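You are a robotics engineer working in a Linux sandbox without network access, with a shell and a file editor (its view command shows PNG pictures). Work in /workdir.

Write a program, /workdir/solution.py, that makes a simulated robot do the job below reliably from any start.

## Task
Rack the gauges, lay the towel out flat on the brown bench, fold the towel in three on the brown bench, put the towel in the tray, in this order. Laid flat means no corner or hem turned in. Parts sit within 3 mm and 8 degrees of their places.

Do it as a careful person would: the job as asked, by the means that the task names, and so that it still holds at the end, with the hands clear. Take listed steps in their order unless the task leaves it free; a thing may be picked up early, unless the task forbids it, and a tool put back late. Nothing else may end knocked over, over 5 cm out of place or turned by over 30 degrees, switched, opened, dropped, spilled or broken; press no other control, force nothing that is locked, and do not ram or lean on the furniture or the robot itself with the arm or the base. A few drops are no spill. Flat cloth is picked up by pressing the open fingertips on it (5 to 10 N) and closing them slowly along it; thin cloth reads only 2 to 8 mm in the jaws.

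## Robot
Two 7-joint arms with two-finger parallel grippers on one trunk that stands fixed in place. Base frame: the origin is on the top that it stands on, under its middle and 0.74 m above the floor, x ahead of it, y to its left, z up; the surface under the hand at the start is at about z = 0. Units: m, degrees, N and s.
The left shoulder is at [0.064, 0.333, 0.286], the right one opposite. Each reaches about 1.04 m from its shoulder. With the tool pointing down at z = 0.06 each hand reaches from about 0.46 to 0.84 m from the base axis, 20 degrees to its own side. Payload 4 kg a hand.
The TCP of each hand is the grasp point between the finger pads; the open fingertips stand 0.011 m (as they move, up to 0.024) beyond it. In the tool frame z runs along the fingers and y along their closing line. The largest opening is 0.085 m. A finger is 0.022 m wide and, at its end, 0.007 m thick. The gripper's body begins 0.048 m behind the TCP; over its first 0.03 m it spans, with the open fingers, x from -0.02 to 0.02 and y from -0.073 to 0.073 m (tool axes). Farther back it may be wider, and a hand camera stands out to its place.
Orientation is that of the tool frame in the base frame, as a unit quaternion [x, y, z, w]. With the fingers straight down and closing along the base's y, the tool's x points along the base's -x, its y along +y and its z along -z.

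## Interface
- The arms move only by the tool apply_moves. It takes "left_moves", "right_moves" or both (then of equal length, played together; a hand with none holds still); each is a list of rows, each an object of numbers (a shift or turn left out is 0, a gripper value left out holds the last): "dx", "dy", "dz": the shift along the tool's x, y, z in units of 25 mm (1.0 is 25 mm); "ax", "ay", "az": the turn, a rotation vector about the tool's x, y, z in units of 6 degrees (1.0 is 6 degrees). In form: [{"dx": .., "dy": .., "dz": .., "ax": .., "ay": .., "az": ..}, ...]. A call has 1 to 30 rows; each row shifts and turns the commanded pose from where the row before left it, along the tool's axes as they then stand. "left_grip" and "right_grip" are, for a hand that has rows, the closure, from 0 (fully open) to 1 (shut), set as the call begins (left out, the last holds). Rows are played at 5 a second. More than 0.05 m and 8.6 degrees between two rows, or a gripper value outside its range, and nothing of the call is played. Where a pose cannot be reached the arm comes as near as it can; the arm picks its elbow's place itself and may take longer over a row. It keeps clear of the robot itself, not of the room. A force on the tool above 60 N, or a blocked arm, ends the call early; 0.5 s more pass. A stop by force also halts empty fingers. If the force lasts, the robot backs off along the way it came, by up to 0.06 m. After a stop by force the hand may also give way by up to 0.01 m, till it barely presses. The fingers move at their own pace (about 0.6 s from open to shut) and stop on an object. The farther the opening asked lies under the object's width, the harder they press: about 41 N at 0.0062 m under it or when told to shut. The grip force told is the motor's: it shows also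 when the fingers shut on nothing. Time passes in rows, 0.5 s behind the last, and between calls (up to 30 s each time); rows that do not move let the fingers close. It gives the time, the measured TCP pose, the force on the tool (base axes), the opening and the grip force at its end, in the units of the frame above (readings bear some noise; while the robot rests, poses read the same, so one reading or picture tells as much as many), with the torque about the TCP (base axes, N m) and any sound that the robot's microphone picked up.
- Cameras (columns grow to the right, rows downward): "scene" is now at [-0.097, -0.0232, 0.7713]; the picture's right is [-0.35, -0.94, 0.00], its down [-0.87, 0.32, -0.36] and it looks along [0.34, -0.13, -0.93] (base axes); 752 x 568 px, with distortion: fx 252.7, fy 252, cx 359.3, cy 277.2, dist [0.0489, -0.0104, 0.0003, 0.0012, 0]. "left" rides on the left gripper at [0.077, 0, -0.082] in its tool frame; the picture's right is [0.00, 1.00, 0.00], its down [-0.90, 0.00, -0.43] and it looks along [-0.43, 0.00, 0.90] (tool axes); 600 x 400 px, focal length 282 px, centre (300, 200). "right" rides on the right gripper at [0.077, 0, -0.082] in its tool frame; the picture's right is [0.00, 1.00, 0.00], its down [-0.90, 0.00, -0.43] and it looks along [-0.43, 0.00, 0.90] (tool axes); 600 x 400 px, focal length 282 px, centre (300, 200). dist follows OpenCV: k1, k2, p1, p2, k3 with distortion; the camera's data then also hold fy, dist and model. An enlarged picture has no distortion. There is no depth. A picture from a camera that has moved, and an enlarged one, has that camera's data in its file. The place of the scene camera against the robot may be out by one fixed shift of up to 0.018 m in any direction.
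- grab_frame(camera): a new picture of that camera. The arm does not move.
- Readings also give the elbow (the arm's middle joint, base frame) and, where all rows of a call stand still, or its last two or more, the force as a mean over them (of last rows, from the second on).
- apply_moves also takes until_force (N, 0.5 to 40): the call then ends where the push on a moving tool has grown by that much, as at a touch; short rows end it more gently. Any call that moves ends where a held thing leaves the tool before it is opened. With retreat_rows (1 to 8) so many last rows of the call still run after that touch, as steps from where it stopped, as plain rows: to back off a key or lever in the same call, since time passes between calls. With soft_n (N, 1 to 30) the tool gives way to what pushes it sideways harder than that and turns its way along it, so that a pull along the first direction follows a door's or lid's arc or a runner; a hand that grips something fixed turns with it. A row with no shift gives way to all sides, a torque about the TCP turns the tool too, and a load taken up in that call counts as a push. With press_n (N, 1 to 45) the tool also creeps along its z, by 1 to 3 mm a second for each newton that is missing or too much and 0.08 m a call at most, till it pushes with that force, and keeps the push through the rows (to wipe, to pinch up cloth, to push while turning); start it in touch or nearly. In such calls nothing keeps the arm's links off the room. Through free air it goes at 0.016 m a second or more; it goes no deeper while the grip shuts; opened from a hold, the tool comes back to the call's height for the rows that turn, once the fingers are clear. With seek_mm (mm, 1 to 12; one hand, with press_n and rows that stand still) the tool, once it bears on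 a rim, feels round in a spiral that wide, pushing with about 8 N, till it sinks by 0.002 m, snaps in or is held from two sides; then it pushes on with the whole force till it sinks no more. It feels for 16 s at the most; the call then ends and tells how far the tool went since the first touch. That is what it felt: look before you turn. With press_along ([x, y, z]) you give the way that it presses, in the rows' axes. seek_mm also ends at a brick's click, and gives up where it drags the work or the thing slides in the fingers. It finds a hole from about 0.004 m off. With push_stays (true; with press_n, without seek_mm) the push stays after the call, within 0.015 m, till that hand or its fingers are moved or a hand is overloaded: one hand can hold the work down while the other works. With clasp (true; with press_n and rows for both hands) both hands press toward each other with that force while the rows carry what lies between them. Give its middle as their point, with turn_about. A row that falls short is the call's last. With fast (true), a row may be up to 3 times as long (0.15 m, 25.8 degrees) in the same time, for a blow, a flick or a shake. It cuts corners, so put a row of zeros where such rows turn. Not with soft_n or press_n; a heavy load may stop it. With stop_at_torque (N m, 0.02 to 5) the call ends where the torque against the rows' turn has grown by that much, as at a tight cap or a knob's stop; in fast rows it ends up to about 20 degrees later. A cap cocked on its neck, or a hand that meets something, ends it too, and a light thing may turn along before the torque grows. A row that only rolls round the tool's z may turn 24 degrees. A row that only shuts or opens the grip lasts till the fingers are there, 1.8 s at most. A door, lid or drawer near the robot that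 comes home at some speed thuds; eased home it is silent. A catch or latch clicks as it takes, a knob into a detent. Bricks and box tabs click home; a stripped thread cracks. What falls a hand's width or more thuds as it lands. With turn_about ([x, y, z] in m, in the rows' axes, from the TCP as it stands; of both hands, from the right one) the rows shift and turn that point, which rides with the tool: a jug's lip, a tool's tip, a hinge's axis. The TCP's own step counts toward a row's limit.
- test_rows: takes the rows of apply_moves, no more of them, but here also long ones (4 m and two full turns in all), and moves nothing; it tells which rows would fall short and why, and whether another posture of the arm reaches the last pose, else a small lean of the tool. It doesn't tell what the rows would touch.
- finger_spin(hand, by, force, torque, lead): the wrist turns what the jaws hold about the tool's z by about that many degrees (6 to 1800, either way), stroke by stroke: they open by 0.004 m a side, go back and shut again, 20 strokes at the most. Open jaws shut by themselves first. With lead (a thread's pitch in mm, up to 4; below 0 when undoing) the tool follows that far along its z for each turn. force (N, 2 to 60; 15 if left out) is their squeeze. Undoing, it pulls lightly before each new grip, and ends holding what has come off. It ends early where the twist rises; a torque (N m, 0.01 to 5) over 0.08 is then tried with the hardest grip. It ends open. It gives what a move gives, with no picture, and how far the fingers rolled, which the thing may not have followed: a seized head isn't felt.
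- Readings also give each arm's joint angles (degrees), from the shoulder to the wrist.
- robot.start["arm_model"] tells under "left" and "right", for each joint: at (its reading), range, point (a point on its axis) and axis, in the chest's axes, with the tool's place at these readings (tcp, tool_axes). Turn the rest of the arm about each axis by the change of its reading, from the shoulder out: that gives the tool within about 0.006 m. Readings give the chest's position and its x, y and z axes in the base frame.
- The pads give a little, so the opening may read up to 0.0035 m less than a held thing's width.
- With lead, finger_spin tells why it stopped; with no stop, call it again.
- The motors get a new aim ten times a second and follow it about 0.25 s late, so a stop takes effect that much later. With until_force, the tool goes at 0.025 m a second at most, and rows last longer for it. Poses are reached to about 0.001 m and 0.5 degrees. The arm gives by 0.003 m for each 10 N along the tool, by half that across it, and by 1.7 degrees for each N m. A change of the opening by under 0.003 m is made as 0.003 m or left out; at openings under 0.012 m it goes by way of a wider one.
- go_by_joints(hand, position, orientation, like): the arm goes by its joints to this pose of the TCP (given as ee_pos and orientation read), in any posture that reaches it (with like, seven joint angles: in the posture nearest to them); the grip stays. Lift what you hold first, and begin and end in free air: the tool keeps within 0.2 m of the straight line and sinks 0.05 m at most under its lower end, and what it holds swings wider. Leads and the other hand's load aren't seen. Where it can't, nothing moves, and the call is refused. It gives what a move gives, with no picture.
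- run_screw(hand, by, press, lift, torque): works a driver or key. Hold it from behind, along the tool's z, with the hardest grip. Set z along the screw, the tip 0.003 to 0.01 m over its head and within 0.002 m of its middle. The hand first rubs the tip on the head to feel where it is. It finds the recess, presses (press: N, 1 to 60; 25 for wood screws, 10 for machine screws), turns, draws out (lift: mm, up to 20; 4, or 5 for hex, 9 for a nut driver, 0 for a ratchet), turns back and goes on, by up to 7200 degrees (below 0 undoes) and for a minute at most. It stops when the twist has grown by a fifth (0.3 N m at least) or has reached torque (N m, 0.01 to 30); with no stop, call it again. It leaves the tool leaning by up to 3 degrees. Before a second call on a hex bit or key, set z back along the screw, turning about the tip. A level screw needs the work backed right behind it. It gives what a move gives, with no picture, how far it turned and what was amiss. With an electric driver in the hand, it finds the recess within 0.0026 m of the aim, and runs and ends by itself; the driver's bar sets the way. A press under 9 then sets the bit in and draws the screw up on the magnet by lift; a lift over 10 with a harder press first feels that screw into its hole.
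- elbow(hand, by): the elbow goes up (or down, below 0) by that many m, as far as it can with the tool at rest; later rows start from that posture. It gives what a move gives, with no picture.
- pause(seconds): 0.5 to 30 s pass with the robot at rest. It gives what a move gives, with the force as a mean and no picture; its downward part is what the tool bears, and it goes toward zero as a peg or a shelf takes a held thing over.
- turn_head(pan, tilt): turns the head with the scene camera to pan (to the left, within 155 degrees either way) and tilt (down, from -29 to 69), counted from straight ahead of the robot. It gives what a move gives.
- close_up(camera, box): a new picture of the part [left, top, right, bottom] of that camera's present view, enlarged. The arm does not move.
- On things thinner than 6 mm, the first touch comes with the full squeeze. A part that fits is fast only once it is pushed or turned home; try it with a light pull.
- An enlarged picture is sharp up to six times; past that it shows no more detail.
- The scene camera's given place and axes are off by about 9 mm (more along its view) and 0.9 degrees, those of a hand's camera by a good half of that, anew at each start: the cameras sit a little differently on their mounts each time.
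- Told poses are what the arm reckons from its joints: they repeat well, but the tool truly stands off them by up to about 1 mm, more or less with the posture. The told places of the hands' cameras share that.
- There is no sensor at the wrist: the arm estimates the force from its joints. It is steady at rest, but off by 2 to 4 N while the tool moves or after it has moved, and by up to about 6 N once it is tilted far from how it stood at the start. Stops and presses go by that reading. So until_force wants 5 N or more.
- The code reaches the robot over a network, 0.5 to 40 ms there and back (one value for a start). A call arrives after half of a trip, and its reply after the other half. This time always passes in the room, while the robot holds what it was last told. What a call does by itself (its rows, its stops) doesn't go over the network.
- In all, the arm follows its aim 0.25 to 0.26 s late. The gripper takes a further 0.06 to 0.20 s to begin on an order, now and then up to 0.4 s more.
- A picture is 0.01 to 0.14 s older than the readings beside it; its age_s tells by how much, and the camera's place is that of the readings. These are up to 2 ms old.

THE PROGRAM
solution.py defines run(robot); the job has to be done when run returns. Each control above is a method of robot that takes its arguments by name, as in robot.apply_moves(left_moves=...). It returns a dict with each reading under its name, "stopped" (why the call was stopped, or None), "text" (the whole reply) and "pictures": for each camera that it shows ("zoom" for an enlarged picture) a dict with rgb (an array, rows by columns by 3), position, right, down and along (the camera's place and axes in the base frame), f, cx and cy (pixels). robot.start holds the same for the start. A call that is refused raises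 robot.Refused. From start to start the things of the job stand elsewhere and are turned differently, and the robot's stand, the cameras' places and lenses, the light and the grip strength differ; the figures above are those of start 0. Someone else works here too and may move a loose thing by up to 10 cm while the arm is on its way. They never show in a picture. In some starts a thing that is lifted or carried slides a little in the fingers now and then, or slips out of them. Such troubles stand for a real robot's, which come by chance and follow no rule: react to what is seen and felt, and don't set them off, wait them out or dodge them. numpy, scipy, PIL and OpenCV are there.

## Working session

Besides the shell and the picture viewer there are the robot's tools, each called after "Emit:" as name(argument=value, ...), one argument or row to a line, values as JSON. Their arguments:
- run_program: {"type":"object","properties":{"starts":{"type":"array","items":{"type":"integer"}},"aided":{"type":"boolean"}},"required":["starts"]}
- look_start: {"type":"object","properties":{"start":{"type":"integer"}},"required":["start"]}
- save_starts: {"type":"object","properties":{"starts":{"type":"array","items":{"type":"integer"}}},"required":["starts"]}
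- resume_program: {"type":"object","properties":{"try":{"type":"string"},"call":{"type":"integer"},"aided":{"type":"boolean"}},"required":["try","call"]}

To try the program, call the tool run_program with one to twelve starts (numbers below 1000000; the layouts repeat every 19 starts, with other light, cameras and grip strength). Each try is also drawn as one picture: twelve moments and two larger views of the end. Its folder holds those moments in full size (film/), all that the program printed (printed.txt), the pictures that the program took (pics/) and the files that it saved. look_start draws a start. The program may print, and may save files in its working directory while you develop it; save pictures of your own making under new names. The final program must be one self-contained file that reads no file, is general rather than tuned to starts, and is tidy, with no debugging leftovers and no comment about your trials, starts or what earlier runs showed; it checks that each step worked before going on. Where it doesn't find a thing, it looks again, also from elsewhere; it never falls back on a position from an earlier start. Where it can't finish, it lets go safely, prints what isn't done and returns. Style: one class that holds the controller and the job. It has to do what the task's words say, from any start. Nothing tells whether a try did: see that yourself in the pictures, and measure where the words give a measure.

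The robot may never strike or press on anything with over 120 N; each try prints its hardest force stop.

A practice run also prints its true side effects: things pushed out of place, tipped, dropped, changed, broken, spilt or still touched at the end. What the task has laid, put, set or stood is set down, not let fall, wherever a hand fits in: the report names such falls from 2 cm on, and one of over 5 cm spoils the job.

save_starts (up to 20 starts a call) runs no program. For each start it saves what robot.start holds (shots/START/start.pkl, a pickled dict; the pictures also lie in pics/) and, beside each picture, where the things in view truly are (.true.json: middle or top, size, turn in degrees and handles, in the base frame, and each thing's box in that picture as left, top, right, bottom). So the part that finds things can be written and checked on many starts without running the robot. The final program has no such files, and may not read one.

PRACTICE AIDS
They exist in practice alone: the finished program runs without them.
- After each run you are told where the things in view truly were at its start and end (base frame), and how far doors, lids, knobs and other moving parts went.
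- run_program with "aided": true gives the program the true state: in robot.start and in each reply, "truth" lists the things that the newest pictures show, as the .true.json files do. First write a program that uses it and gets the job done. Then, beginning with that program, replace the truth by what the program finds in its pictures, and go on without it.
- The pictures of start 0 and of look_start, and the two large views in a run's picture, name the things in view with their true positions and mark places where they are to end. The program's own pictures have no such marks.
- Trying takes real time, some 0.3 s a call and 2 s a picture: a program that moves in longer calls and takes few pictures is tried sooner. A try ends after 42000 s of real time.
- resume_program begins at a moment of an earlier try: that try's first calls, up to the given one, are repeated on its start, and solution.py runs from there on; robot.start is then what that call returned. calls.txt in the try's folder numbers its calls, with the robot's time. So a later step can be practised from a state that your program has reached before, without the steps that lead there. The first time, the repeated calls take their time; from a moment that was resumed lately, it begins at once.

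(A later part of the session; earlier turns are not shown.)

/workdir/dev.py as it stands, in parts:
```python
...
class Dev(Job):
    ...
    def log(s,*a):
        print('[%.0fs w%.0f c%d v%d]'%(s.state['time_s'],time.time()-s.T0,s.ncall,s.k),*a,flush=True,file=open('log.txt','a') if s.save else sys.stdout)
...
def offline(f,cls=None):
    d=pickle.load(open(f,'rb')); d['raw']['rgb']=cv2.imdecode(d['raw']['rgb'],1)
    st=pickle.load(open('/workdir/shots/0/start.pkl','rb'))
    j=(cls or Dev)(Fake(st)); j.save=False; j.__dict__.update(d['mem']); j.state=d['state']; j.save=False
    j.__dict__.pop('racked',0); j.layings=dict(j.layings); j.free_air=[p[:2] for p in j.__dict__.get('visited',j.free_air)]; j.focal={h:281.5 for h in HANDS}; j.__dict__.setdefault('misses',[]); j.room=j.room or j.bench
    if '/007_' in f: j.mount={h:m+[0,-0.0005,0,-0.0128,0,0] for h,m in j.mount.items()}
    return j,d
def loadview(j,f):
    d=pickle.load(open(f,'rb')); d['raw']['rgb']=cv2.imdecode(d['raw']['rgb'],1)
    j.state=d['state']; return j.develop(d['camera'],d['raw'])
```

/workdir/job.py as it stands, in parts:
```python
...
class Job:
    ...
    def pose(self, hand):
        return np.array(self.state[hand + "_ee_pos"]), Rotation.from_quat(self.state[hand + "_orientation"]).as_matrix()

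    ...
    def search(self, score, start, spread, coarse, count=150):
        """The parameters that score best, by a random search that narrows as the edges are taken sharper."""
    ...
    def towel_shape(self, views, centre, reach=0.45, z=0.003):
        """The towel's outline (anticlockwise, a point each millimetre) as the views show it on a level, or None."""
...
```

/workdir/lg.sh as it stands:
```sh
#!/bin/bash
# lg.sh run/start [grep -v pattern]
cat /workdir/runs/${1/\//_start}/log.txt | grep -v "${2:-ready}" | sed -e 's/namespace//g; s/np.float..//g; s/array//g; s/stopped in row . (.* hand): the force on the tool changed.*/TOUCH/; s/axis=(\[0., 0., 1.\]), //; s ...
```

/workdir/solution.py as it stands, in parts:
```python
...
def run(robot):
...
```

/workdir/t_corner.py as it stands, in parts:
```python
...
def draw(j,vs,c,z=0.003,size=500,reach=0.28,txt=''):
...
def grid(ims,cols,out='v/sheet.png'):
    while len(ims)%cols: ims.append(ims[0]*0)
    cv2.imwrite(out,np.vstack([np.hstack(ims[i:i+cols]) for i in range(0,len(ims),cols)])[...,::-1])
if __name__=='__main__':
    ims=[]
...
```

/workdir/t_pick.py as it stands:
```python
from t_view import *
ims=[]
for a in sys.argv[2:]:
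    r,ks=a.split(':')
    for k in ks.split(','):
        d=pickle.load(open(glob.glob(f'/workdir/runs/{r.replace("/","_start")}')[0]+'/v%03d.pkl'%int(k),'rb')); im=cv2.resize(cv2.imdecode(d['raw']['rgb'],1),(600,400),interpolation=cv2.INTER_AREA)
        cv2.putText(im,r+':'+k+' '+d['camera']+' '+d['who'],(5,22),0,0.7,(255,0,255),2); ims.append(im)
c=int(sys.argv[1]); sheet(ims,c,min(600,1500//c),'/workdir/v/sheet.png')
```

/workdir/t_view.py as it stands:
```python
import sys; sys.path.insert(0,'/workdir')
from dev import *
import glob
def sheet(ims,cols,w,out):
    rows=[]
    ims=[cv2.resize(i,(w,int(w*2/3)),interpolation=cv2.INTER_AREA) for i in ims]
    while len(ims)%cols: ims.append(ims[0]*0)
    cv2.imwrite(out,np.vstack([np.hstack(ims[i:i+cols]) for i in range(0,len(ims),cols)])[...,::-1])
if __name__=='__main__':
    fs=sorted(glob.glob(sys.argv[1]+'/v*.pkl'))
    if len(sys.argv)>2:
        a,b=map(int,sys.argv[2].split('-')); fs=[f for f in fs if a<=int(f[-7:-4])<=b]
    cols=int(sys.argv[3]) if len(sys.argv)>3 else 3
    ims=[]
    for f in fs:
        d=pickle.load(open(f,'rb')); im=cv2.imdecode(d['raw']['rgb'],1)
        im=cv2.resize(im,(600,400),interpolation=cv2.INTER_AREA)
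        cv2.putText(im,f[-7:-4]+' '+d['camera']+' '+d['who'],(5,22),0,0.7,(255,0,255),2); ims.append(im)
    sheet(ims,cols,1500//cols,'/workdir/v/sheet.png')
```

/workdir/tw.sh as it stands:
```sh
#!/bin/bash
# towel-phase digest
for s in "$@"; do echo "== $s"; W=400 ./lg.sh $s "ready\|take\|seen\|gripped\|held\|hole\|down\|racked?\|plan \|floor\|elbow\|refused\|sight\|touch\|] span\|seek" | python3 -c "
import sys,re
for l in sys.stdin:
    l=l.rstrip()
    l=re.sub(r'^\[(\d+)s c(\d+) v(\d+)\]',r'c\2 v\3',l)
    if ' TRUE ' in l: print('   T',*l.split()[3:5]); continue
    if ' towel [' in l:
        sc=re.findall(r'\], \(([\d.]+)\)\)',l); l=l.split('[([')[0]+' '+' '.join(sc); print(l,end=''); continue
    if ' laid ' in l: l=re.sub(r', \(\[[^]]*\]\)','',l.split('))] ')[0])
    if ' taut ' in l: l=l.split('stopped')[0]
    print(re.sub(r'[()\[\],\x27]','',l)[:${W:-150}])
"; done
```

```bash
cd /workdir && cat > t_seq.py <<'EOF'
# t_seq.py size cols run/start[:v,v..] ...   top views at each 'towel' note, with true corners
from t_corner import *
import re,ast
def notes(run):
    L=open(f'runs/{run.replace("/","_start")}/log.txt').read().split('\n'); out=[]
    for i,l in enumerate(L):
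        m=re.match(r'\[\d+s w\d+ c(\d+) v(\d+)\] towel .* (\d+)$',l)
        if m:
            tr=re.search(r'TRUE (\S+) \S+ (\[\[.*)',L[i+1])
            out.append((int(m[2]),int(m[3]),tr and (tr[1],np.array(ast.literal_eval(tr[2])))))
    return out
def load(run,v,n):
    fs=[f'runs/{run.replace("/","_start")}/v{k:03d}.pkl' for k in range(v-n+1,v+1)]
    j,d=offline(fs[-1]); return j,[loadview(j,f) for f in fs]
if __name__=='__main__':
    size,cols=int(sys.argv[1]),int(sys.argv[2]); ims=[]
    for a in sys.argv[3:]:
        run,*sel=a.split(':'); N=notes(run)
        N=[x for x in N if str(x[0]) in sel[0].split(',')] if sel else N[1:]
        for v,n,tr in N:
            j,vs=load(run,v,n); c=j.heap.mean(0); R=0.29
            im=draw(j,vs,c,size=size,reach=R,txt=f'{run[4:]} v{v}'); sh=j.towel_shape(vs,c); c=sh.box.centre if sh else c
            if tr:
                for k,p in enumerate(tr[1]):
                    q=tuple(np.int32(size-1-(p[:2]-c+R)[::-1]/(2*R/size))); cv2.circle(im,q,4,(0,255,0),1); cv2.putText(im,'ABCD'[k],(q[0]+4,q[1]-3),0,.5,(0,255,0),2)
            ims.append(im)
    grid(ims,cols)
EOF
python3 t_seq.py 320 5 010/38 010/40 010/43 010/44
```

```text
(no output)
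```

View /workdir/v/sheet.png

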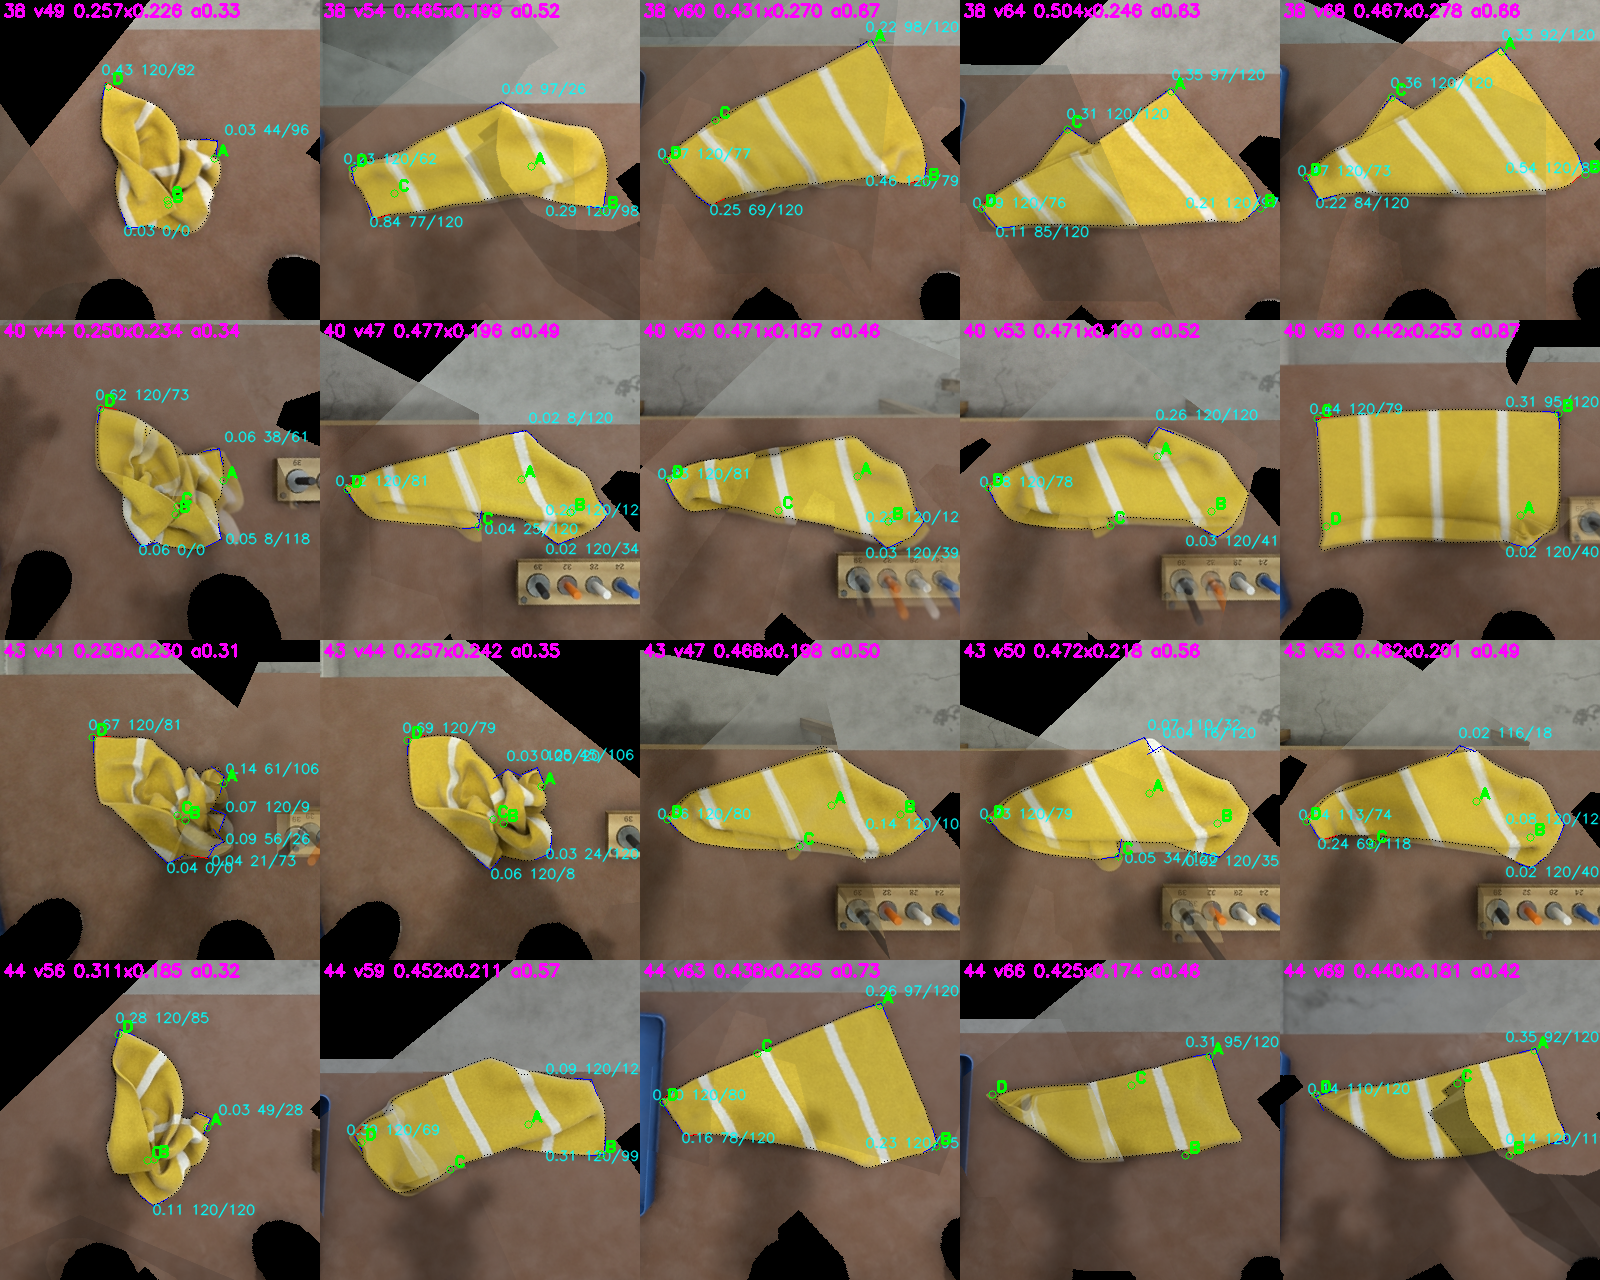

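```bash
cd /workdir && W=110 ./tw.sh 010/54 010/46 010/48 010/49 | grep -v "laying\|laid\|homes"; grep -n -B6 -A3 "force" runs/010_start54/log.txt | grep -v "TRUE\|changed by" | cut -c1-220 | head -30; cat runs/010_start54/printed.txt | tail -3
```

```text
== 010/54
c129 v39 gauges done
c136 v41 towel [ 0.223 -0.330] 38 [0.286 0.178] 0.294  0.08 0.07   T 0.29 0.067
c140 v43 towel [ 0.223 -0.329] 37 [0.285 0.18 ] 0.295  0.18 0.07   T 0.29 0.067
c140 v43 choice 5.2 0.0  0.306 -0.239
c150 v44 pinched 0.006 13.0
c163 v46 towel [ 0.419 -0.039] 66 [0.319 0.257] 0.394  0.72 0.55 0.07 0.06 0.05 0.03 0.02   T 0.4 0.044
c163 v46 choice 1.3 0.42  0.540 -0.001 0.377 0.131
c173 v48 pinched 0.004 21.9 0.004 21.7
c176 v48 taut -0.8 -2.6 -1.2 0.  3.7 0.4 
c178 v48 !! stopped in row 5 left hand: the force on the tool passed its limit at 140 N the readings are from 
c197 v52 towel [ 0.642 -0.008 ] 87 [0.445 0.123] 0.42  0.44 0.18 0.16 0.07 0.07   T 0.38 0.057
c197 v52 choice 4.3 0.0 0.616 0.192
c206 v53 pinched 0.005 13.6
c220 v55 towel [0.417 0.023] 100 [0.424 0.151] 0.412  0.32 0.28 0.26 0.14   T 0.4 0.039
c220 v55 choice 2.5 0.42  0.404 -0.172 0.441 0.216
c230 v57 pinched 0.0 17.5 0.004 13.6
c243 v59 towel [0.422 0.021] 98 [0.434 0.147] 0.414  0.73 0.54 0.28 0.14   T 0.4 0.038
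c243 v59 NOT FLAT
== 010/46
c125 v36 gauges done
c136 v38 towel [0.242 0.099] 176 [0.242 0.232] 0.345  0.59 0.05 0.05 0.03   T 0.33 0.058
c143 v40 towel [0.242 0.1 ] 176 [0.242 0.232] 0.346  0.73 0.07 0.04 0.03   T 0.33 0.058
c143 v40 choice 3.8 0.0 0.352 0.189
c151 v41 pinched 0.004 25.1
c174 v45 towel [ 0.405 -0.033] 95 [0.494 0.166] 0.504  0.47 0.28 0.08   T 0.49 0.036
c174 v45 choice 4.0 0.504 0.399 0.191  0.456 -0.254
c184 v47 pinched 0.004 30.6 0.006 5.4
c187 v47 taut -0.7 5.5 -1.3  0.  -5.4 -1.6 
c201 v49 towel [0.439 0.006] 104 [0.448 0.285] 0.654  0.54 0.39 0.37 0.26 0.07 0.05   T 0.63 0.03
c201 v49 choice 1.5 0.28 0.279 0.142 0.509 0.234
c213 v51 pinched 0.0 16.0 0.005 4.1
c229 v53 towel [0.437 0.010] 101 [0.459 0.281] 0.666  0.62 0.28 0.27 0.17 0.08 0.03   T 0.64 0.03
c229 v53 choice 1.8 0.28 0.287 0.151 0.511 0.239
c240 v55 pinched 0.0 0.0 0.004 30.4
c256 v57 towel [0.436 0.016] 99 [0.469 0.276] 0.672  0.64 0.21 0.16 0.09 0.06 0.04   T 0.65 0.03
c256 v57 NOT FLAT
== 010/48
c7 v4 !! joints stopped left hand: the arm was blocked upper arm on something outside
c131 v38 gauges done
c142 v40 towel [0.338 0.040] 135 [0.247 0.239 ] 0.327  0.7 0.12 0.08 0.03   T 0.31 0.063
c150 v42 towel [0.340 0.042] 135 [0.248 0.230] 0.294  0.6 0.34 0.29 0.02   T 0.31 0.063
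c150 v42 choice 1.8 0.28 0.480 0.033 0.272 0.116
c160 v44 pinched 0.008 15.3 0.004 20.7
c163 v44 taut -1.3 -0.8 -1.4 -0.4 1.2 0.4 TOUCH
c178 v46 towel [0.342 0.076] 148 [0.430 0.274] 0.786  0.64 0.38 0.36   T 0.78 0.027
c178 v46 choice 1.5 0.28 0.269 0.260 0.116 0.087
c189 v48 pinched 0.0 16.4 0.0 17.0
c201 v50 towel [0.343 0.077] 147 [0.432 0.275] 0.816  0.72 0.39 0.36   T 0.81 0.031
c201 v50 choice 1.9 0.42  0.458 -0.104 0.114 0.086
c212 v52 pinched 0.0 0.0 0.0 0.0
c242 v58 towel [0.337 0.084] 152 [0.436 0.278] 0.876  0.33 0.32 0.3   T 0.86 0.023
c242 v58 choice 2.3 0.28 0.224 0.276 0.108 0.070
c253 v60 pinched 0.0 0.1 0.0 17.0
c280 v66 towel [0.331 0.088] 152 [0.436 0.279] 0.88  0.63 0.34 0.32   T 0.87 0.024
c280 v66 NOT FLAT
== 010/49
c116 v36 gauges done
c127 v38 towel [0.307 0.191] 14 [0.258 0.226] 0.326  0.71 0.18 0.16 0.08 0.05   T 0.31 0.067
c132 v40 towel [0.305 0.195] 11 [0.250 0.230] 0.325  0.77 0.11 0.07   T 0.31 0.067
c132 v40 choice 3.8 0.0 0.392 0.307
c141 v41 pinched 0.004 36.5
c158 v43 towel [0.403 0.009] 80 [0.466 0.188] 0.503  0.42 0.11 0.06 0.04   T 0.49 0.042
c158 v43 choice 4.4 0.0  0.397 -0.202
c166 v44 pinched 0.004 36.4
c183 v46 towel [0.369 0.023] 97 [0.447 0.196] 0.483  0.29 0.2 0.09 0.03 0.02   T 0.45 0.04
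c183 v46 choice 4.7 0.0  0.446 -0.001
c191 v47 pinched 0.004 36.9
c206 v49 towel [ 0.418 -0.011] 64 [0.410 0.207] 0.476  0.31 0.15 0.07 0.07 0.03   T 0.49 0.026
c206 v49 choice 4.7 0.0  0.403 -0.208
c213 v50 pinched 0.0 30.1
c227 v52 towel [ 0.462 -0.053] 31 [0.311 0.270] 0.464  0.24 0.06   T 0.48 0.025
c227 v52 NOT FLAT
10-[48s w177 c24 v12] plan black namespace(place=array([ 0.2172, -0.0248,  0.006 ]), standing=True, final=True)
11-[48s w177 c24 v12] take black left [-75.0054  43.734   93.4325   0.      42.8335 -75.0054] 0.0
12-[60s w221 c29 v14] seen namespace(base=array([ 0.1891, -0.1571,  0.    ]), axis=array([0., 0., 1.]), score=np.float64(0.5615246836130561))
13-[64s w238 c32 v14] gripped 0.0136 [-0.7 -0.6  0.9] 21.8
14-[68s w251 c35 v15] held [-0.001  -0.0001  0.0011] [[-0.0003 -0.0007]] -0.022 0.63 1
15-[68s w252 c35 v15] hole [-0.0013 -0.0012] 0.38
17-[73s w273 c40 v16] racked? black [0.     0.0005 0.    ] 0.58
18-[73s w273 c40 v16] plan orange namespace(place=array([0.2159, 0.025 , 0.006 ]), standing=True, final=True)
19-[73s w273 c40 v16] take orange right [84.245  45.2465 91.6463 17.3835 44.0734 79.108 ] -12.0
--
23-[92s w326 c51 v18] plan orange namespace(place=array([0.2159, 0.025 , 0.006 ]), standing=True, final=True)
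24-[92s w326 c51 v18] take orange right [91.9839 44.8574 90.7857  0.     44.3569 99.4839] 0.0
25-[93s w332 c54 v20] seen namespace(base=array([0.0432, 0.1875, 0.    ]), axis=array([0., 0., 1.]), score=np.float64(0.5406333036320911))
26-[98s w343 c57 v20] gripped 0.014 [-0.4  0.   1.5] 22.2
27-[102s w355 c60 v21] held [-0.0014 -0.0005  0.0012] [[-0.0006 -0.0012]] -0.027 0.65 1
28-[102s w355 c60 v21] hole [-0.0017  0.0006] 0.53
30-[123s w435 c64 v22] held [-0.0002 -0.0008 -0.0046] [[-0.0026 -0.0039]] -0.006 0.6 3
31-[123s w435 c64 v22] seek [-0.0016  0.0009 -0.0052] [  2.3 -11.1  11.6] None
32-[126s w448 c67 v23] racked? orange [0.0006 0.0003 0.    ] 0.62
33-[126s w448 c67 v23] plan red namespace(place=array([0.2142, 0.2046, 0.006 ]), standing=True, final=True)
34-[126s w448 c67 v23] take red right [ 78.3751  38.9656 104.8312   0.      36.2032 130.8751] 0.0
35-[130s w462 c71 v25] seen namespace(base=array([0.147 , 0.1124, 0.    ]), axis=array([0., 0., 1.]), score=np.float64(0.48300613839631074))
36-[134s w477 c74 v25] gripped 0.0136 [0.2 0.3 3.2] 21.4
37-[138s w493 c77 v26] held [-0.0021 -0.0005  0.0032] [[-0.0002 -0.0005]] -0.036 0.55 1
38-[138s w493 c77 v26] hole [-0.0001 -0.0002] 0.29
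40-[144s w518 c82 v27] racked? red [0.0004 0.0008 0.    ] 0.6
41-[144s w518 c82 v27] plan white namespace(place=array([0.2141, 0.0724, 0.006 ]), standing=True, final=True)
42-[144s w518 c82 v27] take white left [-78.978   35.5466 113.245    0.      31.2085 -78.978 ] 0.0
43-[157s w556 c87 v29] seen namespace(base=array([ 0.136 , -0.0692,  0.    ]), axis=array([0., 0., 1.]), score=np.float64(0.5581395559583616))
44-[162s w572 c90 v29] gripped 0.0136 [-0.6 -1.6  1.1] 22.3
```

```bash
cd /workdir && python3 t_seq.py 320 5 010/46 010/48 010/49 010/54
```

```text
(no output)
```

View /workdir/v/sheet.png

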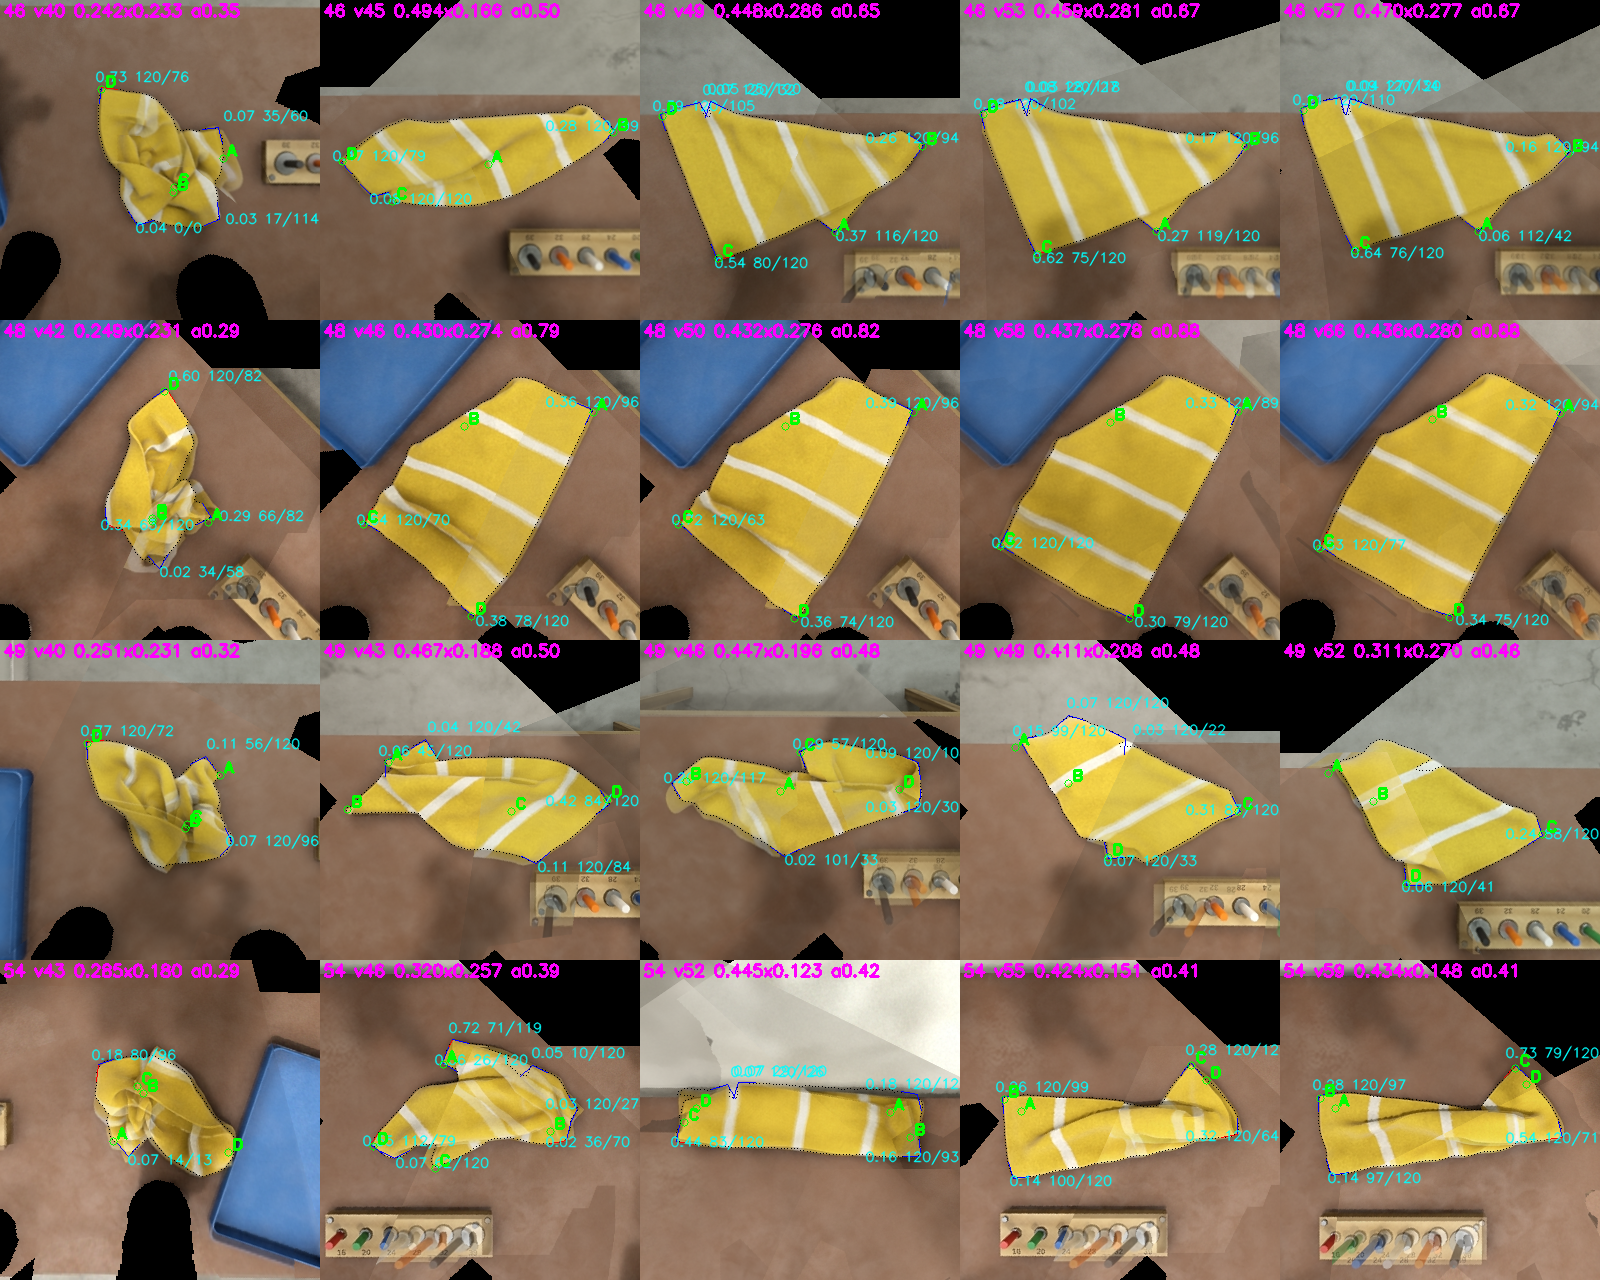

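```bash
cd /workdir && cat > t_pin.py <<'EOF'
from t_corner import *
import re,ast
rows=[]
for run in sys.argv[1:]:
  for dd in sorted(glob.glob(f'runs/{run}_start*')):
    L=open(dd+'/log.txt').read().split('\n'); sights=[]
    for i,l in enumerate(L):
        if ' TRUE ' in l: tr=np.array(ast.literal_eval(l[l.index('[['):])); lo=l.split('TRUE ')[1].split()[0]; sights=[]
        m=re.match(r'\[\d+s w\d+ c(\d+) v(\d+)\] sight (\w+) \[(.*)\]',l)
        if m: sights.append((int(m[2]),m[3],np.array(m[4].split(),float)))
        if '] touch ' in l: tz=[float(x.split(',')[2]) for x in re.findall(r'\(array\(\[([^]]*)\]',l)]
        if '] pinched ' in l:
            res=ast.literal_eval(l.split('pinched ')[1])
            for (v,h,off),r,z in zip(sights,res,tz):
                d=pickle.load(open(f'{dd}/v{v:03d}.pkl','rb')); st=d['state']; R=Rotation.from_quat(st[h+'_orientation']).as_matrix()
                p=np.array(st[h+'_ee_pos'])+TIP*R[:,2]; p=p[:2]+(off if np.linalg.norm(off)<0.018 else 0)
                k=np.linalg.norm(tr[:,:2]-p,axis=1).argmin(); w=p-tr[k,:2]
                if np.linalg.norm(w)>0.04: continue
                a=np.degrees(np.arctan2(R[1,1],R[0,1])-np.arctan2(w[1],w[0])); a=(a+90)%180-90
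                rows.append((r[0]>0.0012,'ABCD'[k],'%s/%d %s open %s d %.0f ang %4.0f tilt %3.0f z %4.1f -> %.1f %4.1f'%(dd[-2:],v,h[0],lo,1000*np.linalg.norm(w),a,np.degrees(np.arccos(-R[2,2])),z*1000,r[0]*1000,r[1])))
for r in sorted(rows): print(int(r[0]),r[1],r[2])
EOF
python3 t_pin.py 010; grep "floor\|ready" runs/010_start54/log.txt | cut -c1-250 | sed 's/{.*}//' | head -9; grep "c17[6-8] " runs/010_start54/log.txt | cut -c1-330
```

```text
0 A 38/66 r open 0.6 d 24 ang    0 tilt   0 z  0.7 -> 0.0 35.6
0 A 41/109 l open 0.99 d 23 ang   -2 tilt   0 z  1.3 -> 0.0  0.0
0 A 42/55 l open 0.97 d 23 ang    0 tilt   0 z  1.4 -> 0.0  6.9
0 A 44/67 r open 0.45 d 24 ang    3 tilt   0 z  0.6 -> 0.0  0.0
0 A 48/51 r open 0.81 d 25 ang    3 tilt   0 z  1.6 -> 0.0  0.0
0 A 50/182 l open 0.63 d 25 ang    1 tilt  15 z  0.2 -> 0.0 18.6
0 A 54/56 l open 0.4 d 16 ang  -12 tilt   0 z  3.4 -> 0.0 17.5
0 C 39/53 l open 0.96 d 24 ang    5 tilt  15 z  0.2 -> 0.0  9.4
0 C 41/101 l open 0.35 d 24 ang   -0 tilt  15 z -0.6 -> 0.0 27.3
0 C 46/50 r open 0.63 d 24 ang    5 tilt   0 z  1.3 -> 0.0 16.0
0 C 46/54 r open 0.64 d 24 ang    4 tilt   0 z  1.3 -> 0.0  0.0
0 C 48/47 l open 0.78 d 24 ang    0 tilt  15 z -0.4 -> 0.0 16.4
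0 C 48/59 l open 0.86 d 23 ang   -0 tilt  30 z  0.4 -> 0.0  0.1
0 C 49/50 l open 0.49 d 22 ang   -8 tilt  15 z  1.2 -> 0.0 30.1
0 D 42/48 l open 0.99 d 25 ang   -1 tilt   0 z  1.0 -> 0.9  0.0
0 D 43/42 r open 0.31 d 23 ang   -5 tilt  15 z -0.1 -> 0.0  0.1
0 D 48/48 r open 0.78 d 25 ang    4 tilt  15 z  0.6 -> 0.0 17.0
0 D 48/52 l open 0.81 d 25 ang   47 tilt  15 z  0.3 -> 0.0  0.0
0 D 48/60 r open 0.86 d 23 ang    2 tilt  15 z  0.6 -> 0.0 17.0
1 A 39/41 r open 0.33 d 24 ang   14 tilt   0 z 11.4 -> 4.8 29.8
1 A 40/55 r open 0.5 d 28 ang   30 tilt   0 z  3.5 -> 5.6 24.8
1 A 54/48 r open 0.4 d 29 ang   80 tilt   0 z  4.6 -> 4.0 21.7
1 B 38/56 r open 0.5 d 24 ang   -0 tilt  15 z -0.2 -> 4.0 43.5
1 B 38/62 r open 0.64 d 24 ang    1 tilt  15 z -0.3 -> 4.5 42.8
1 B 44/61 r open 0.55 d 21 ang  -11 tilt   0 z  0.8 -> 4.6 23.5
1 B 46/46 r open 0.49 d 22 ang  -43 tilt   0 z  1.2 -> 4.4 30.6
1 C 38/55 l open 0.5 d 34 ang   10 tilt   0 z  4.9 -> 3.5 43.8
1 C 39/60 l open 0.98 d 24 ang  -41 tilt   0 z  0.9 -> 4.0 29.7
1 C 41/105 r open 0.35 d 24 ang    5 tilt  15 z  0.1 -> 3.2 29.3
1 C 42/47 r open 0.99 d 23 ang   -4 tilt   0 z  1.2 -> 2.0 22.9
1 C 42/51 r open 1.0 d 23 ang   -2 tilt  15 z -0.1 -> 3.5 23.2
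1 C 49/47 l open 0.45 d 25 ang   49 tilt  15 z  0.5 -> 4.4 36.9
1 C 50/175 l open 0.43 d 23 ang   45 tilt  15 z  1.4 -> 4.2 22.9
1 C 50/183 r open 0.63 d 23 ang   -6 tilt   0 z  1.7 -> 1.9 23.3
1 C 54/53 l open 0.38 d 20 ang  -83 tilt   0 z 10.0 -> 5.2 13.6
1 D 38/50 r open 0.29 d 21 ang   -8 tilt   0 z  2.1 -> 5.6 30.1
1 D 38/61 l open 0.64 d 24 ang    1 tilt  15 z  0.2 -> 6.1  6.6
1 D 38/65 l open 0.6 d 23 ang    2 tilt  15 z  0.1 -> 4.0 37.9
1 D 39/42 l open 0.33 d 24 ang  -46 tilt  15 z -1.1 -> 5.1  7.4
1 D 39/54 r open 0.96 d 23 ang  -36 tilt  30 z  0.0 -> 5.1  4.8
1 D 39/59 r open 0.98 d 22 ang  -42 tilt  15 z -0.3 -> 6.1  5.4
1 D 40/45 r open 0.32 d 24 ang    0 tilt   0 z  0.6 -> 4.4 34.9
1 D 40/48 r open 0.46 d 24 ang    2 tilt  15 z  0.1 -> 4.4 33.0
1 D 40/51 r open 0.44 d 23 ang   -1 tilt   0 z  0.9 -> 4.4 34.9
1 D 40/54 l open 0.5 d 24 ang    0 tilt   0 z  0.6 -> 6.8  5.2
1 D 41/104 l open 0.35 d 24 ang   -2 tilt  15 z  5.0 -> 2.4 38.0
1 D 41/108 r open 0.99 d 24 ang   48 tilt  15 z -0.6 -> 3.8 38.0
1 D 41/112 r open 0.98 d 22 ang   51 tilt  15 z -0.5 -> 3.5 37.6
1 D 42/44 l open 0.29 d 23 ang   -0 tilt   0 z  0.8 -> 4.3 14.5
1 D 42/52 l open 1.0 d 24 ang    2 tilt   0 z  0.9 -> 5.2 16.5
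1 D 42/56 r open 0.97 d 24 ang   -2 tilt   0 z  1.0 -> 4.9 23.0
1 D 43/45 r open 0.33 d 24 ang   -2 tilt  15 z  0.2 -> 4.3 35.9
1 D 43/48 r open 0.48 d 24 ang   -3 tilt   0 z  0.6 -> 6.8  4.0
1 D 43/51 r open 0.54 d 23 ang   -4 tilt   0 z  0.4 -> 4.3 35.3
1 D 44/57 r open 0.29 d 21 ang    4 tilt   0 z  0.5 -> 5.7 17.4
1 D 44/60 l open 0.55 d 3 ang  -33 tilt   0 z  1.2 -> 5.3 16.4
1 D 44/64 r open 0.7 d 24 ang  -44 tilt  15 z -0.0 -> 4.9 21.2
1 D 46/41 r open 0.33 d 23 ang   -3 tilt   0 z  0.9 -> 4.0 25.1
1 D 46/47 l open 0.49 d 24 ang   -5 tilt   0 z  1.6 -> 6.0  5.4
1 D 46/51 l open 0.63 d 23 ang   -5 tilt   0 z  1.5 -> 5.6  4.1
1 D 46/55 l open 0.64 d 23 ang   -5 tilt   0 z  1.6 -> 4.4 30.4
1 D 48/44 r open 0.31 d 23 ang   -0 tilt   0 z  1.8 -> 4.1 20.7
1 D 49/41 l open 0.31 d 26 ang    1 tilt  15 z  0.6 -> 4.4 36.5
1 D 49/44 l open 0.49 d 23 ang  -18 tilt   0 z  1.3 -> 4.0 36.4
1 D 50/171 l open 0.28 d 24 ang  -47 tilt   0 z  0.7 -> 4.6 22.5
1 D 50/178 r open 0.43 d 21 ang  -13 tilt   0 z  1.7 -> 6.5 13.4
1 D 54/47 l open 0.4 d 22 ang   -0 tilt  15 z -0.8 -> 4.8 21.9
[23s w91 c12 v7] floor [ 0.0012 -1.    ] []
[23s w91 c12 v7] floor [1.     0.0012] [0.67]
[23s w91 c12 v7] floor [-0.0012  1.    ] []
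[23s w91 c12 v7] floor [-1.     -0.0012] []
[23s w91 c12 v7] ready  namespace(centre=array([ 0.4023, -0.2691]), angle=1.5719853547506202, size=array([1
[48s w173 c24 v12] floor [-0.0016 -1.    ] []
[48s w174 c24 v12] floor [ 1.     -0.0016] []
[48s w174 c24 v12] floor [0.0016 1.    ] [0.02]
[48s w174 c24 v12] floor [-1.      0.0016] [0.51 0.31 0.23]
[314s w1394 c176 v48] taut [array([-0.8, -2.6, -1.2]), array([0. , 3.7, 0.4])] stopped in row 15 (left hand): the force on the tool changed by as much as was asked; the commanded pose now lies on the row's line, as far along as the tool got
[315s w1401 c177 v48] laying 0.37 (['left', 'right'], array([0.422, 0.006]), 180) 0.8
[315s w1401 c177 v48] span 0.3220432712825816
[316s w1417 c178 v48] !! stopped in row 5 (left hand): the force on the tool passed its limit at 140 N (the readings are from after the stop); the commanded pose is now the measured one []
[316s w1417 c178 v48] laid [(0.0048, array([-1.2, -0.9, -1.8])), (0.0036, array([-0.4, -0.1,  0.5]))] [array([0.6374, 0.1661, 0.3266]), array([ 0.6383, -0.1564,  0.3014])]
```

```bash
cd /workdir && grep -c "refused" runs/010_*/log.txt | tr '\n' ' ' | sed 's/runs.010_start//g; s/.log.txt//g'; echo; sed -n '124,132p' runs/010_start42/calls.txt | cut -c1-200; echo; sed -n '166,173p' runs/010_start39/calls.txt | cut -c1-200; for s in 41 50; do echo == $s; W=120 ./lg.sh 010/$s "ready\|floor\|hole\|elbow\|held\|racked\|down" | awk '/gauges done|GAUGES/{exit} {print}' | grep "plan\|!!" | awk '{print $2,$3,$4,$5,$6=="None"?"None":$(NF-1)$NF}' | sed 's/standing=//; s/final=//' | tr '\n' ';' | cut -c1-1500; done
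```

```text
38:17 39:14 40:12 41:12 42:2 43:12 44:12 46:14 48:16 49:10 50:15 54:8 
124 195.7 s apply_moves
125 199.1 s go_by_joints
126 201.6 s go_by_joints
127 204.8 s go_by_joints
128 207.3 s go_by_joints
129 210.5 s go_by_joints
130 210.6 s grab_frame
131 210.6 s grab_frame
132 217.8 s go_by_joints

166 278.4 s apply_moves
167 280.2 s go_by_joints
168 283.8 s go_by_joints
169 285.6 s go_by_joints
170 288.2 s go_by_joints
171 289.4 s apply_moves
172 292.3 s go_by_joints
173 294.6 s go_by_joints
== 41
c24 v12] plan red True,True);c41 v16] plan green True,True);c57 v20] plan black True,True);c74 v24] plan orange True,True);c91 v28] plan blue True,True);c107 v32] plan white True,True);c159 v45] plan white True,True);c165 v47] plan white True,True);c219 v60] plan white True,True);c224 v62] plan white True,True);c227 v64] plan white True,True);c234 v66] plan white True,True);c254 v73] plan white True,True);c272 v80] plan white True,True);c283 v82] !! None meetthe;c284 v82] !! refused nothingmoved;c285 v82] !! refused nothingmoved;c286 v82] !! refused nothingmoved;c287 v82] !! refused nothingmoved;c294 v83] plan white True,True);c299 v85] plan white True,True);
== 50
c24 v12] plan green True,True);c41 v16] plan red True,True);c58 v20] plan blue True,True);c60 v20] !! refused nothingmoved;c60 v20] plan white True,True);c75 v24] plan orange True,True);c91 v28] plan black True,True);c120 v37] plan blue True,True);c122 v37] !! refused nothingmoved;c133 v42] plan blue True,True);c135 v42] !! refused nothingmoved;c146 v47] plan blue True,True);c162 v53] plan blue True,True);c194 v66] plan blue True,True);c227 v80] plan blue True,True);c259 v93] plan blue True,True);c275 v99] plan blue True,True);c291 v105] plan blue True,True);c307 v111] plan blue True,True);c323 v117] plan blue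 True,True);c339 v123] plan blue True,True);c355 v129] plan blue True,True);c371 v135] plan blue True,True);c387 v141] plan blue True,True);c403 v147] plan blue True,True);c419 v153] plan blue True,True);c435 v159] plan blue True,True);c451 v165] plan blue True,True);c456 v166] !! refused nothingmoved;c461 v166] !! refused nothingmoved;c465 v168] !! refused nothingmoved;c470 v168] !! refused nothingmoved;c490 v171] !! refused nothingmoved;c495 v171] !! refused nothingmoved;c514 v175] !! refused nothingmoved;c519 v175] !! refused nothingmoved;c543 v179] !! refused nothingmoved;c547 v179] !! refused nothingmoved;c566 v183] !! refused nothingmoved;c570 v183] !! refused nothingmoved;
```

```bash
cd /workdir && W=200 ./lg.sh 010/50 "ready\|floor" | grep -A3 "c58 v20. plan\|c120 v37. plan\|c133 v42. plan" | cut -c1-170; W=260 ./lg.sh 010/41 "ready\|floor" | sed -n '/c107 v32. plan/,/gauges done/p' | grep -v "hole\|held" | cut -c1-200 | head -60
```

```text
[97s c58 v20] plan blue (place=([ 0.236, -0.267, 0.006 ]), standing=True, final=True)
[97s c58 v20] take blue left [-52.195 63.594 48.886 -12.994 66.541 -92.106] -12.0
[100s c60 v20] !! refused go_by_joints it found no way there; nothing moved
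[100s c60 v20] seen False
--
[185s c120 v37] plan blue (place=([ 0.234, -0.267, 0.006 ]), standing=True, final=True)
[185s c120 v37] take blue left [-52.179 63.547 48.994 -13.000 66.486 -92.075] -12.0
[189s c122 v37] !! refused go_by_joints it found no way there; nothing moved
[189s c122 v37] seen False
[208s c133 v42] plan blue (place=([ 0.234, -0.267, 0.006 ]), standing=True, final=True)
[208s c133 v42] take blue left [-52.168 63.493 49.117 -13.007 66.420 -92.047] -12.0
[212s c135 v42] !! refused go_by_joints it found no way there; nothing moved
[212s c135 v42] seen False
[169s c107 v32] plan white (place=([ 0.235, -0.170, 0.006 ]), standing=True, final=True)
[169s c107 v32] take white right [51.284 43.366 94.394 12.145 50.449 42.862 ] -12.0
[184s c114 v34] seen (base=([0.304, 0.065, 0. ]), score=(0.608))
[189s c117 v34] gripped 0.016 [0.3 0.1 1.6] 37.9
[214s c124 v36] seek [0.004 0.005 0.021] [ 0.4 -0.9 7.7] None
[235s c130 v38] seek [0.000 0.000 0.021] [-1.8 -0.3 7.3] None
[256s c136 v40] seek [0.000 0.000 0.021] [-2.6 -0.9 7.7] None
[262s c142 v42] seek [0.000 0.001 0.022] [-2.2 -1. 1.1] None
[268s c147 v43] down [0.000 0.001 0.014] [0.7 0.5 1.3] TOUCH
[274s c152 v44] down [0.001 0.001 0.013] [ 0.6 -0.3 2.8] TOUCH
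[279s c157 v45] down [0.001 0.000 0.010] [-0.5 -0.7 1.8] TOUCH
[282s c159 v45] plan white (place=([ 0.235, -0.175, 0.006 ]), standing=True, final=True)
[282s c159 v45] take white left [-44.013 37.361 108.607 0. 34.031 -29.013] 0.0
[289s c165 v47] seen (base=([0.415, 0.054, 0.017]), axis=([ 0.691, -0.697, -0.188]), score=(0.504))
[289s c165 v47] plan white (place=([ 0.235, -0.175, 0.006 ]), standing=True, final=True)
[289s c165 v47] take white right [ 17.940 65.074 74.302 45.124 74.755 -142.966] 50.0
[302s c170 v49] seen (base=([0.414, 0.054, 0.014 ]), axis=([ 0.714, -0.699, -0. ]), score=(0.441))
[308s c173 v49] gripped 0.014 [ 0.5 -2.8 2.3] 37.8
[320s c179 v50] down [-0.000 -0.001 0.014] [-0.5 0.5 0. ] TOUCH
[332s c181 v51] seek [-0.000 -0.002 0.007 ] [-1.9 0.4 0. ] None
[337s c186 v52] down [-0.000 -0.000 0.013 ] [ 0.9 0.7 -0.8] TOUCH
[352s c188 v53] seek [ 0.000 -0.008 0.007] [-0.1 -1.2 1. ] None
[358s c193 v54] down [-0.000 -0.000 0.011 ] [0.2 0.4 1. ] TOUCH
[366s c195 v55] seek [ 0.000 -0.001 0.01 ] [-0.5 -1. 0.8] None
[371s c200 v56] down [-0.000 -0.001 0.010] [ 0.3 -1.3 1.5] TOUCH
[380s c202 v57] seek [ 0. -0.002 0.008] [ 0. -1.1 0.1] None
[386s c207 v58] down [ 0.001 -0.000 0.015] [ 0.3 -1.8 3.1] TOUCH
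[391s c212 v59] down [ 0.000 -0.000 0.012] [-2.1 -1.4 3.8] TOUCH
[397s c217 v60] down [ 0.000 -0.000 0.008] [ 0.1 -0.6 2.6] TOUCH
[400s c219 v60] plan white (place=([ 0.234, -0.174, 0.006 ]), standing=True, final=True)
[400s c219 v60] take white left [-44.013 37.361 108.607 0. 34.031 -29.013] 0.0
[407s c224 v62] seen (base=([0.339, 0.040, 0.015 ]), axis=([ 0.279, -0.958, -0.050]), score=(0.289))
[407s c224 v62] plan white (place=([ 0.234, -0.174, 0.006 ]), standing=True, final=True)
[407s c224 v62] take white left [-56.455 65.707 62.547 11.01 90.439 13.492] -39.999
[412s c227 v64] seen (base=([0.343, 0.055, 0.014]), axis=([ 0.395 , -0.918, -0.027]), score=(0.227))
[412s c227 v64] plan white (place=([ 0.234, -0.174, 0.006 ]), standing=True, final=True)
[412s c227 v64] take white left [-52.698 65.503 63.027 8.962 90.610 10.928] -39.999
[415s c230 v66] seen (base=([0.340, 0.053 , 0.016]), axis=([ 0.369, -0.920, -0.129]), score=(0.246))
[421s c234 v66] plan white (place=([ 0.234, -0.174, 0.006 ]), standing=True, final=True)
[421s c234 v66] take white right [ 22.644 48.307 115.178 71.956 42.529 -155.134] 39.999
[434s c240 v68] seen None
[464s c254 v73] plan white (place=([ 0.234, -0.174, 0.006 ]), standing=True, final=True)
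[464s c254 v73] take white right [ 29.650 42.551 114.155 58.877 35.566 -137.388 ] 29.999
[480s c259 v75] seen None
[508s c272 v80] plan white (place=([ 0.234, -0.174, 0.006 ]), standing=True, final=True)
[508s c272 v80] take white left [-54.013 66.722 56.913 8.520 95.542 11.064] -39.999
[524s c278 v82] seen (base=([0.344, 0.035, 0.027]), axis=([ 0.391, -0.907, 0.151]), score=(0.567))
[530s c281 v82] gripped 0.014 [ 1.1 -0.3 -0.2] 37.5
[534s c282 v82] elbow off left 0.179 [74.3, 85.4, 81.2, 47.6, -53.7, 116.8, 45.3]
[535s c283 v82] elbow off left 0.177 [74.1, 85.4, 81.2, 47.2, -53.7, 116.9, 45.2]
[535s c283 v82] !! None ['left hand out of reach, approached as far as the arm can: row 1 (row 1: the arm would meet the other arm; short by 0.014 m and 0.0 degrees)']
[535s c284 v82] !! refused go_by_joints it found no way there; nothing moved
[535s c285 v82] !! refused go_by_joints it found no way there; nothing moved
[535s c286 v82] !! refused go_by_joints it found no way there; nothing moved
[535s c287 v82] !! refused go_by_joints it found no way there; nothing moved
[550s c292 v83] down [-0.000 -0.000 -0.001] [ 0.6 -1.1 0.4] TOUCH
[552s c294 v83] plan white (place=([ 0.234, -0.174, 0.006 ]), standing=True, final=True)
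[552s c294 v83] take white left [-52.699 51.116 76.119 0. 52.764 29.800] 0.0
[560s c299 v85] seen (base=([ 0.434, -0.145 , 0.017]), axis=([-0.381, -0.904, -0.189]), score=(0.584))
[560s c299 v85] plan white (place=([ 0.234, -0.174, 0.006 ]), standing=True, final=True)
```

```bash
cd /workdir && python3 t_pick.py 4 010/41:33,34,35,43 010/41:46,49,50,82
```

```text
(no output)
```

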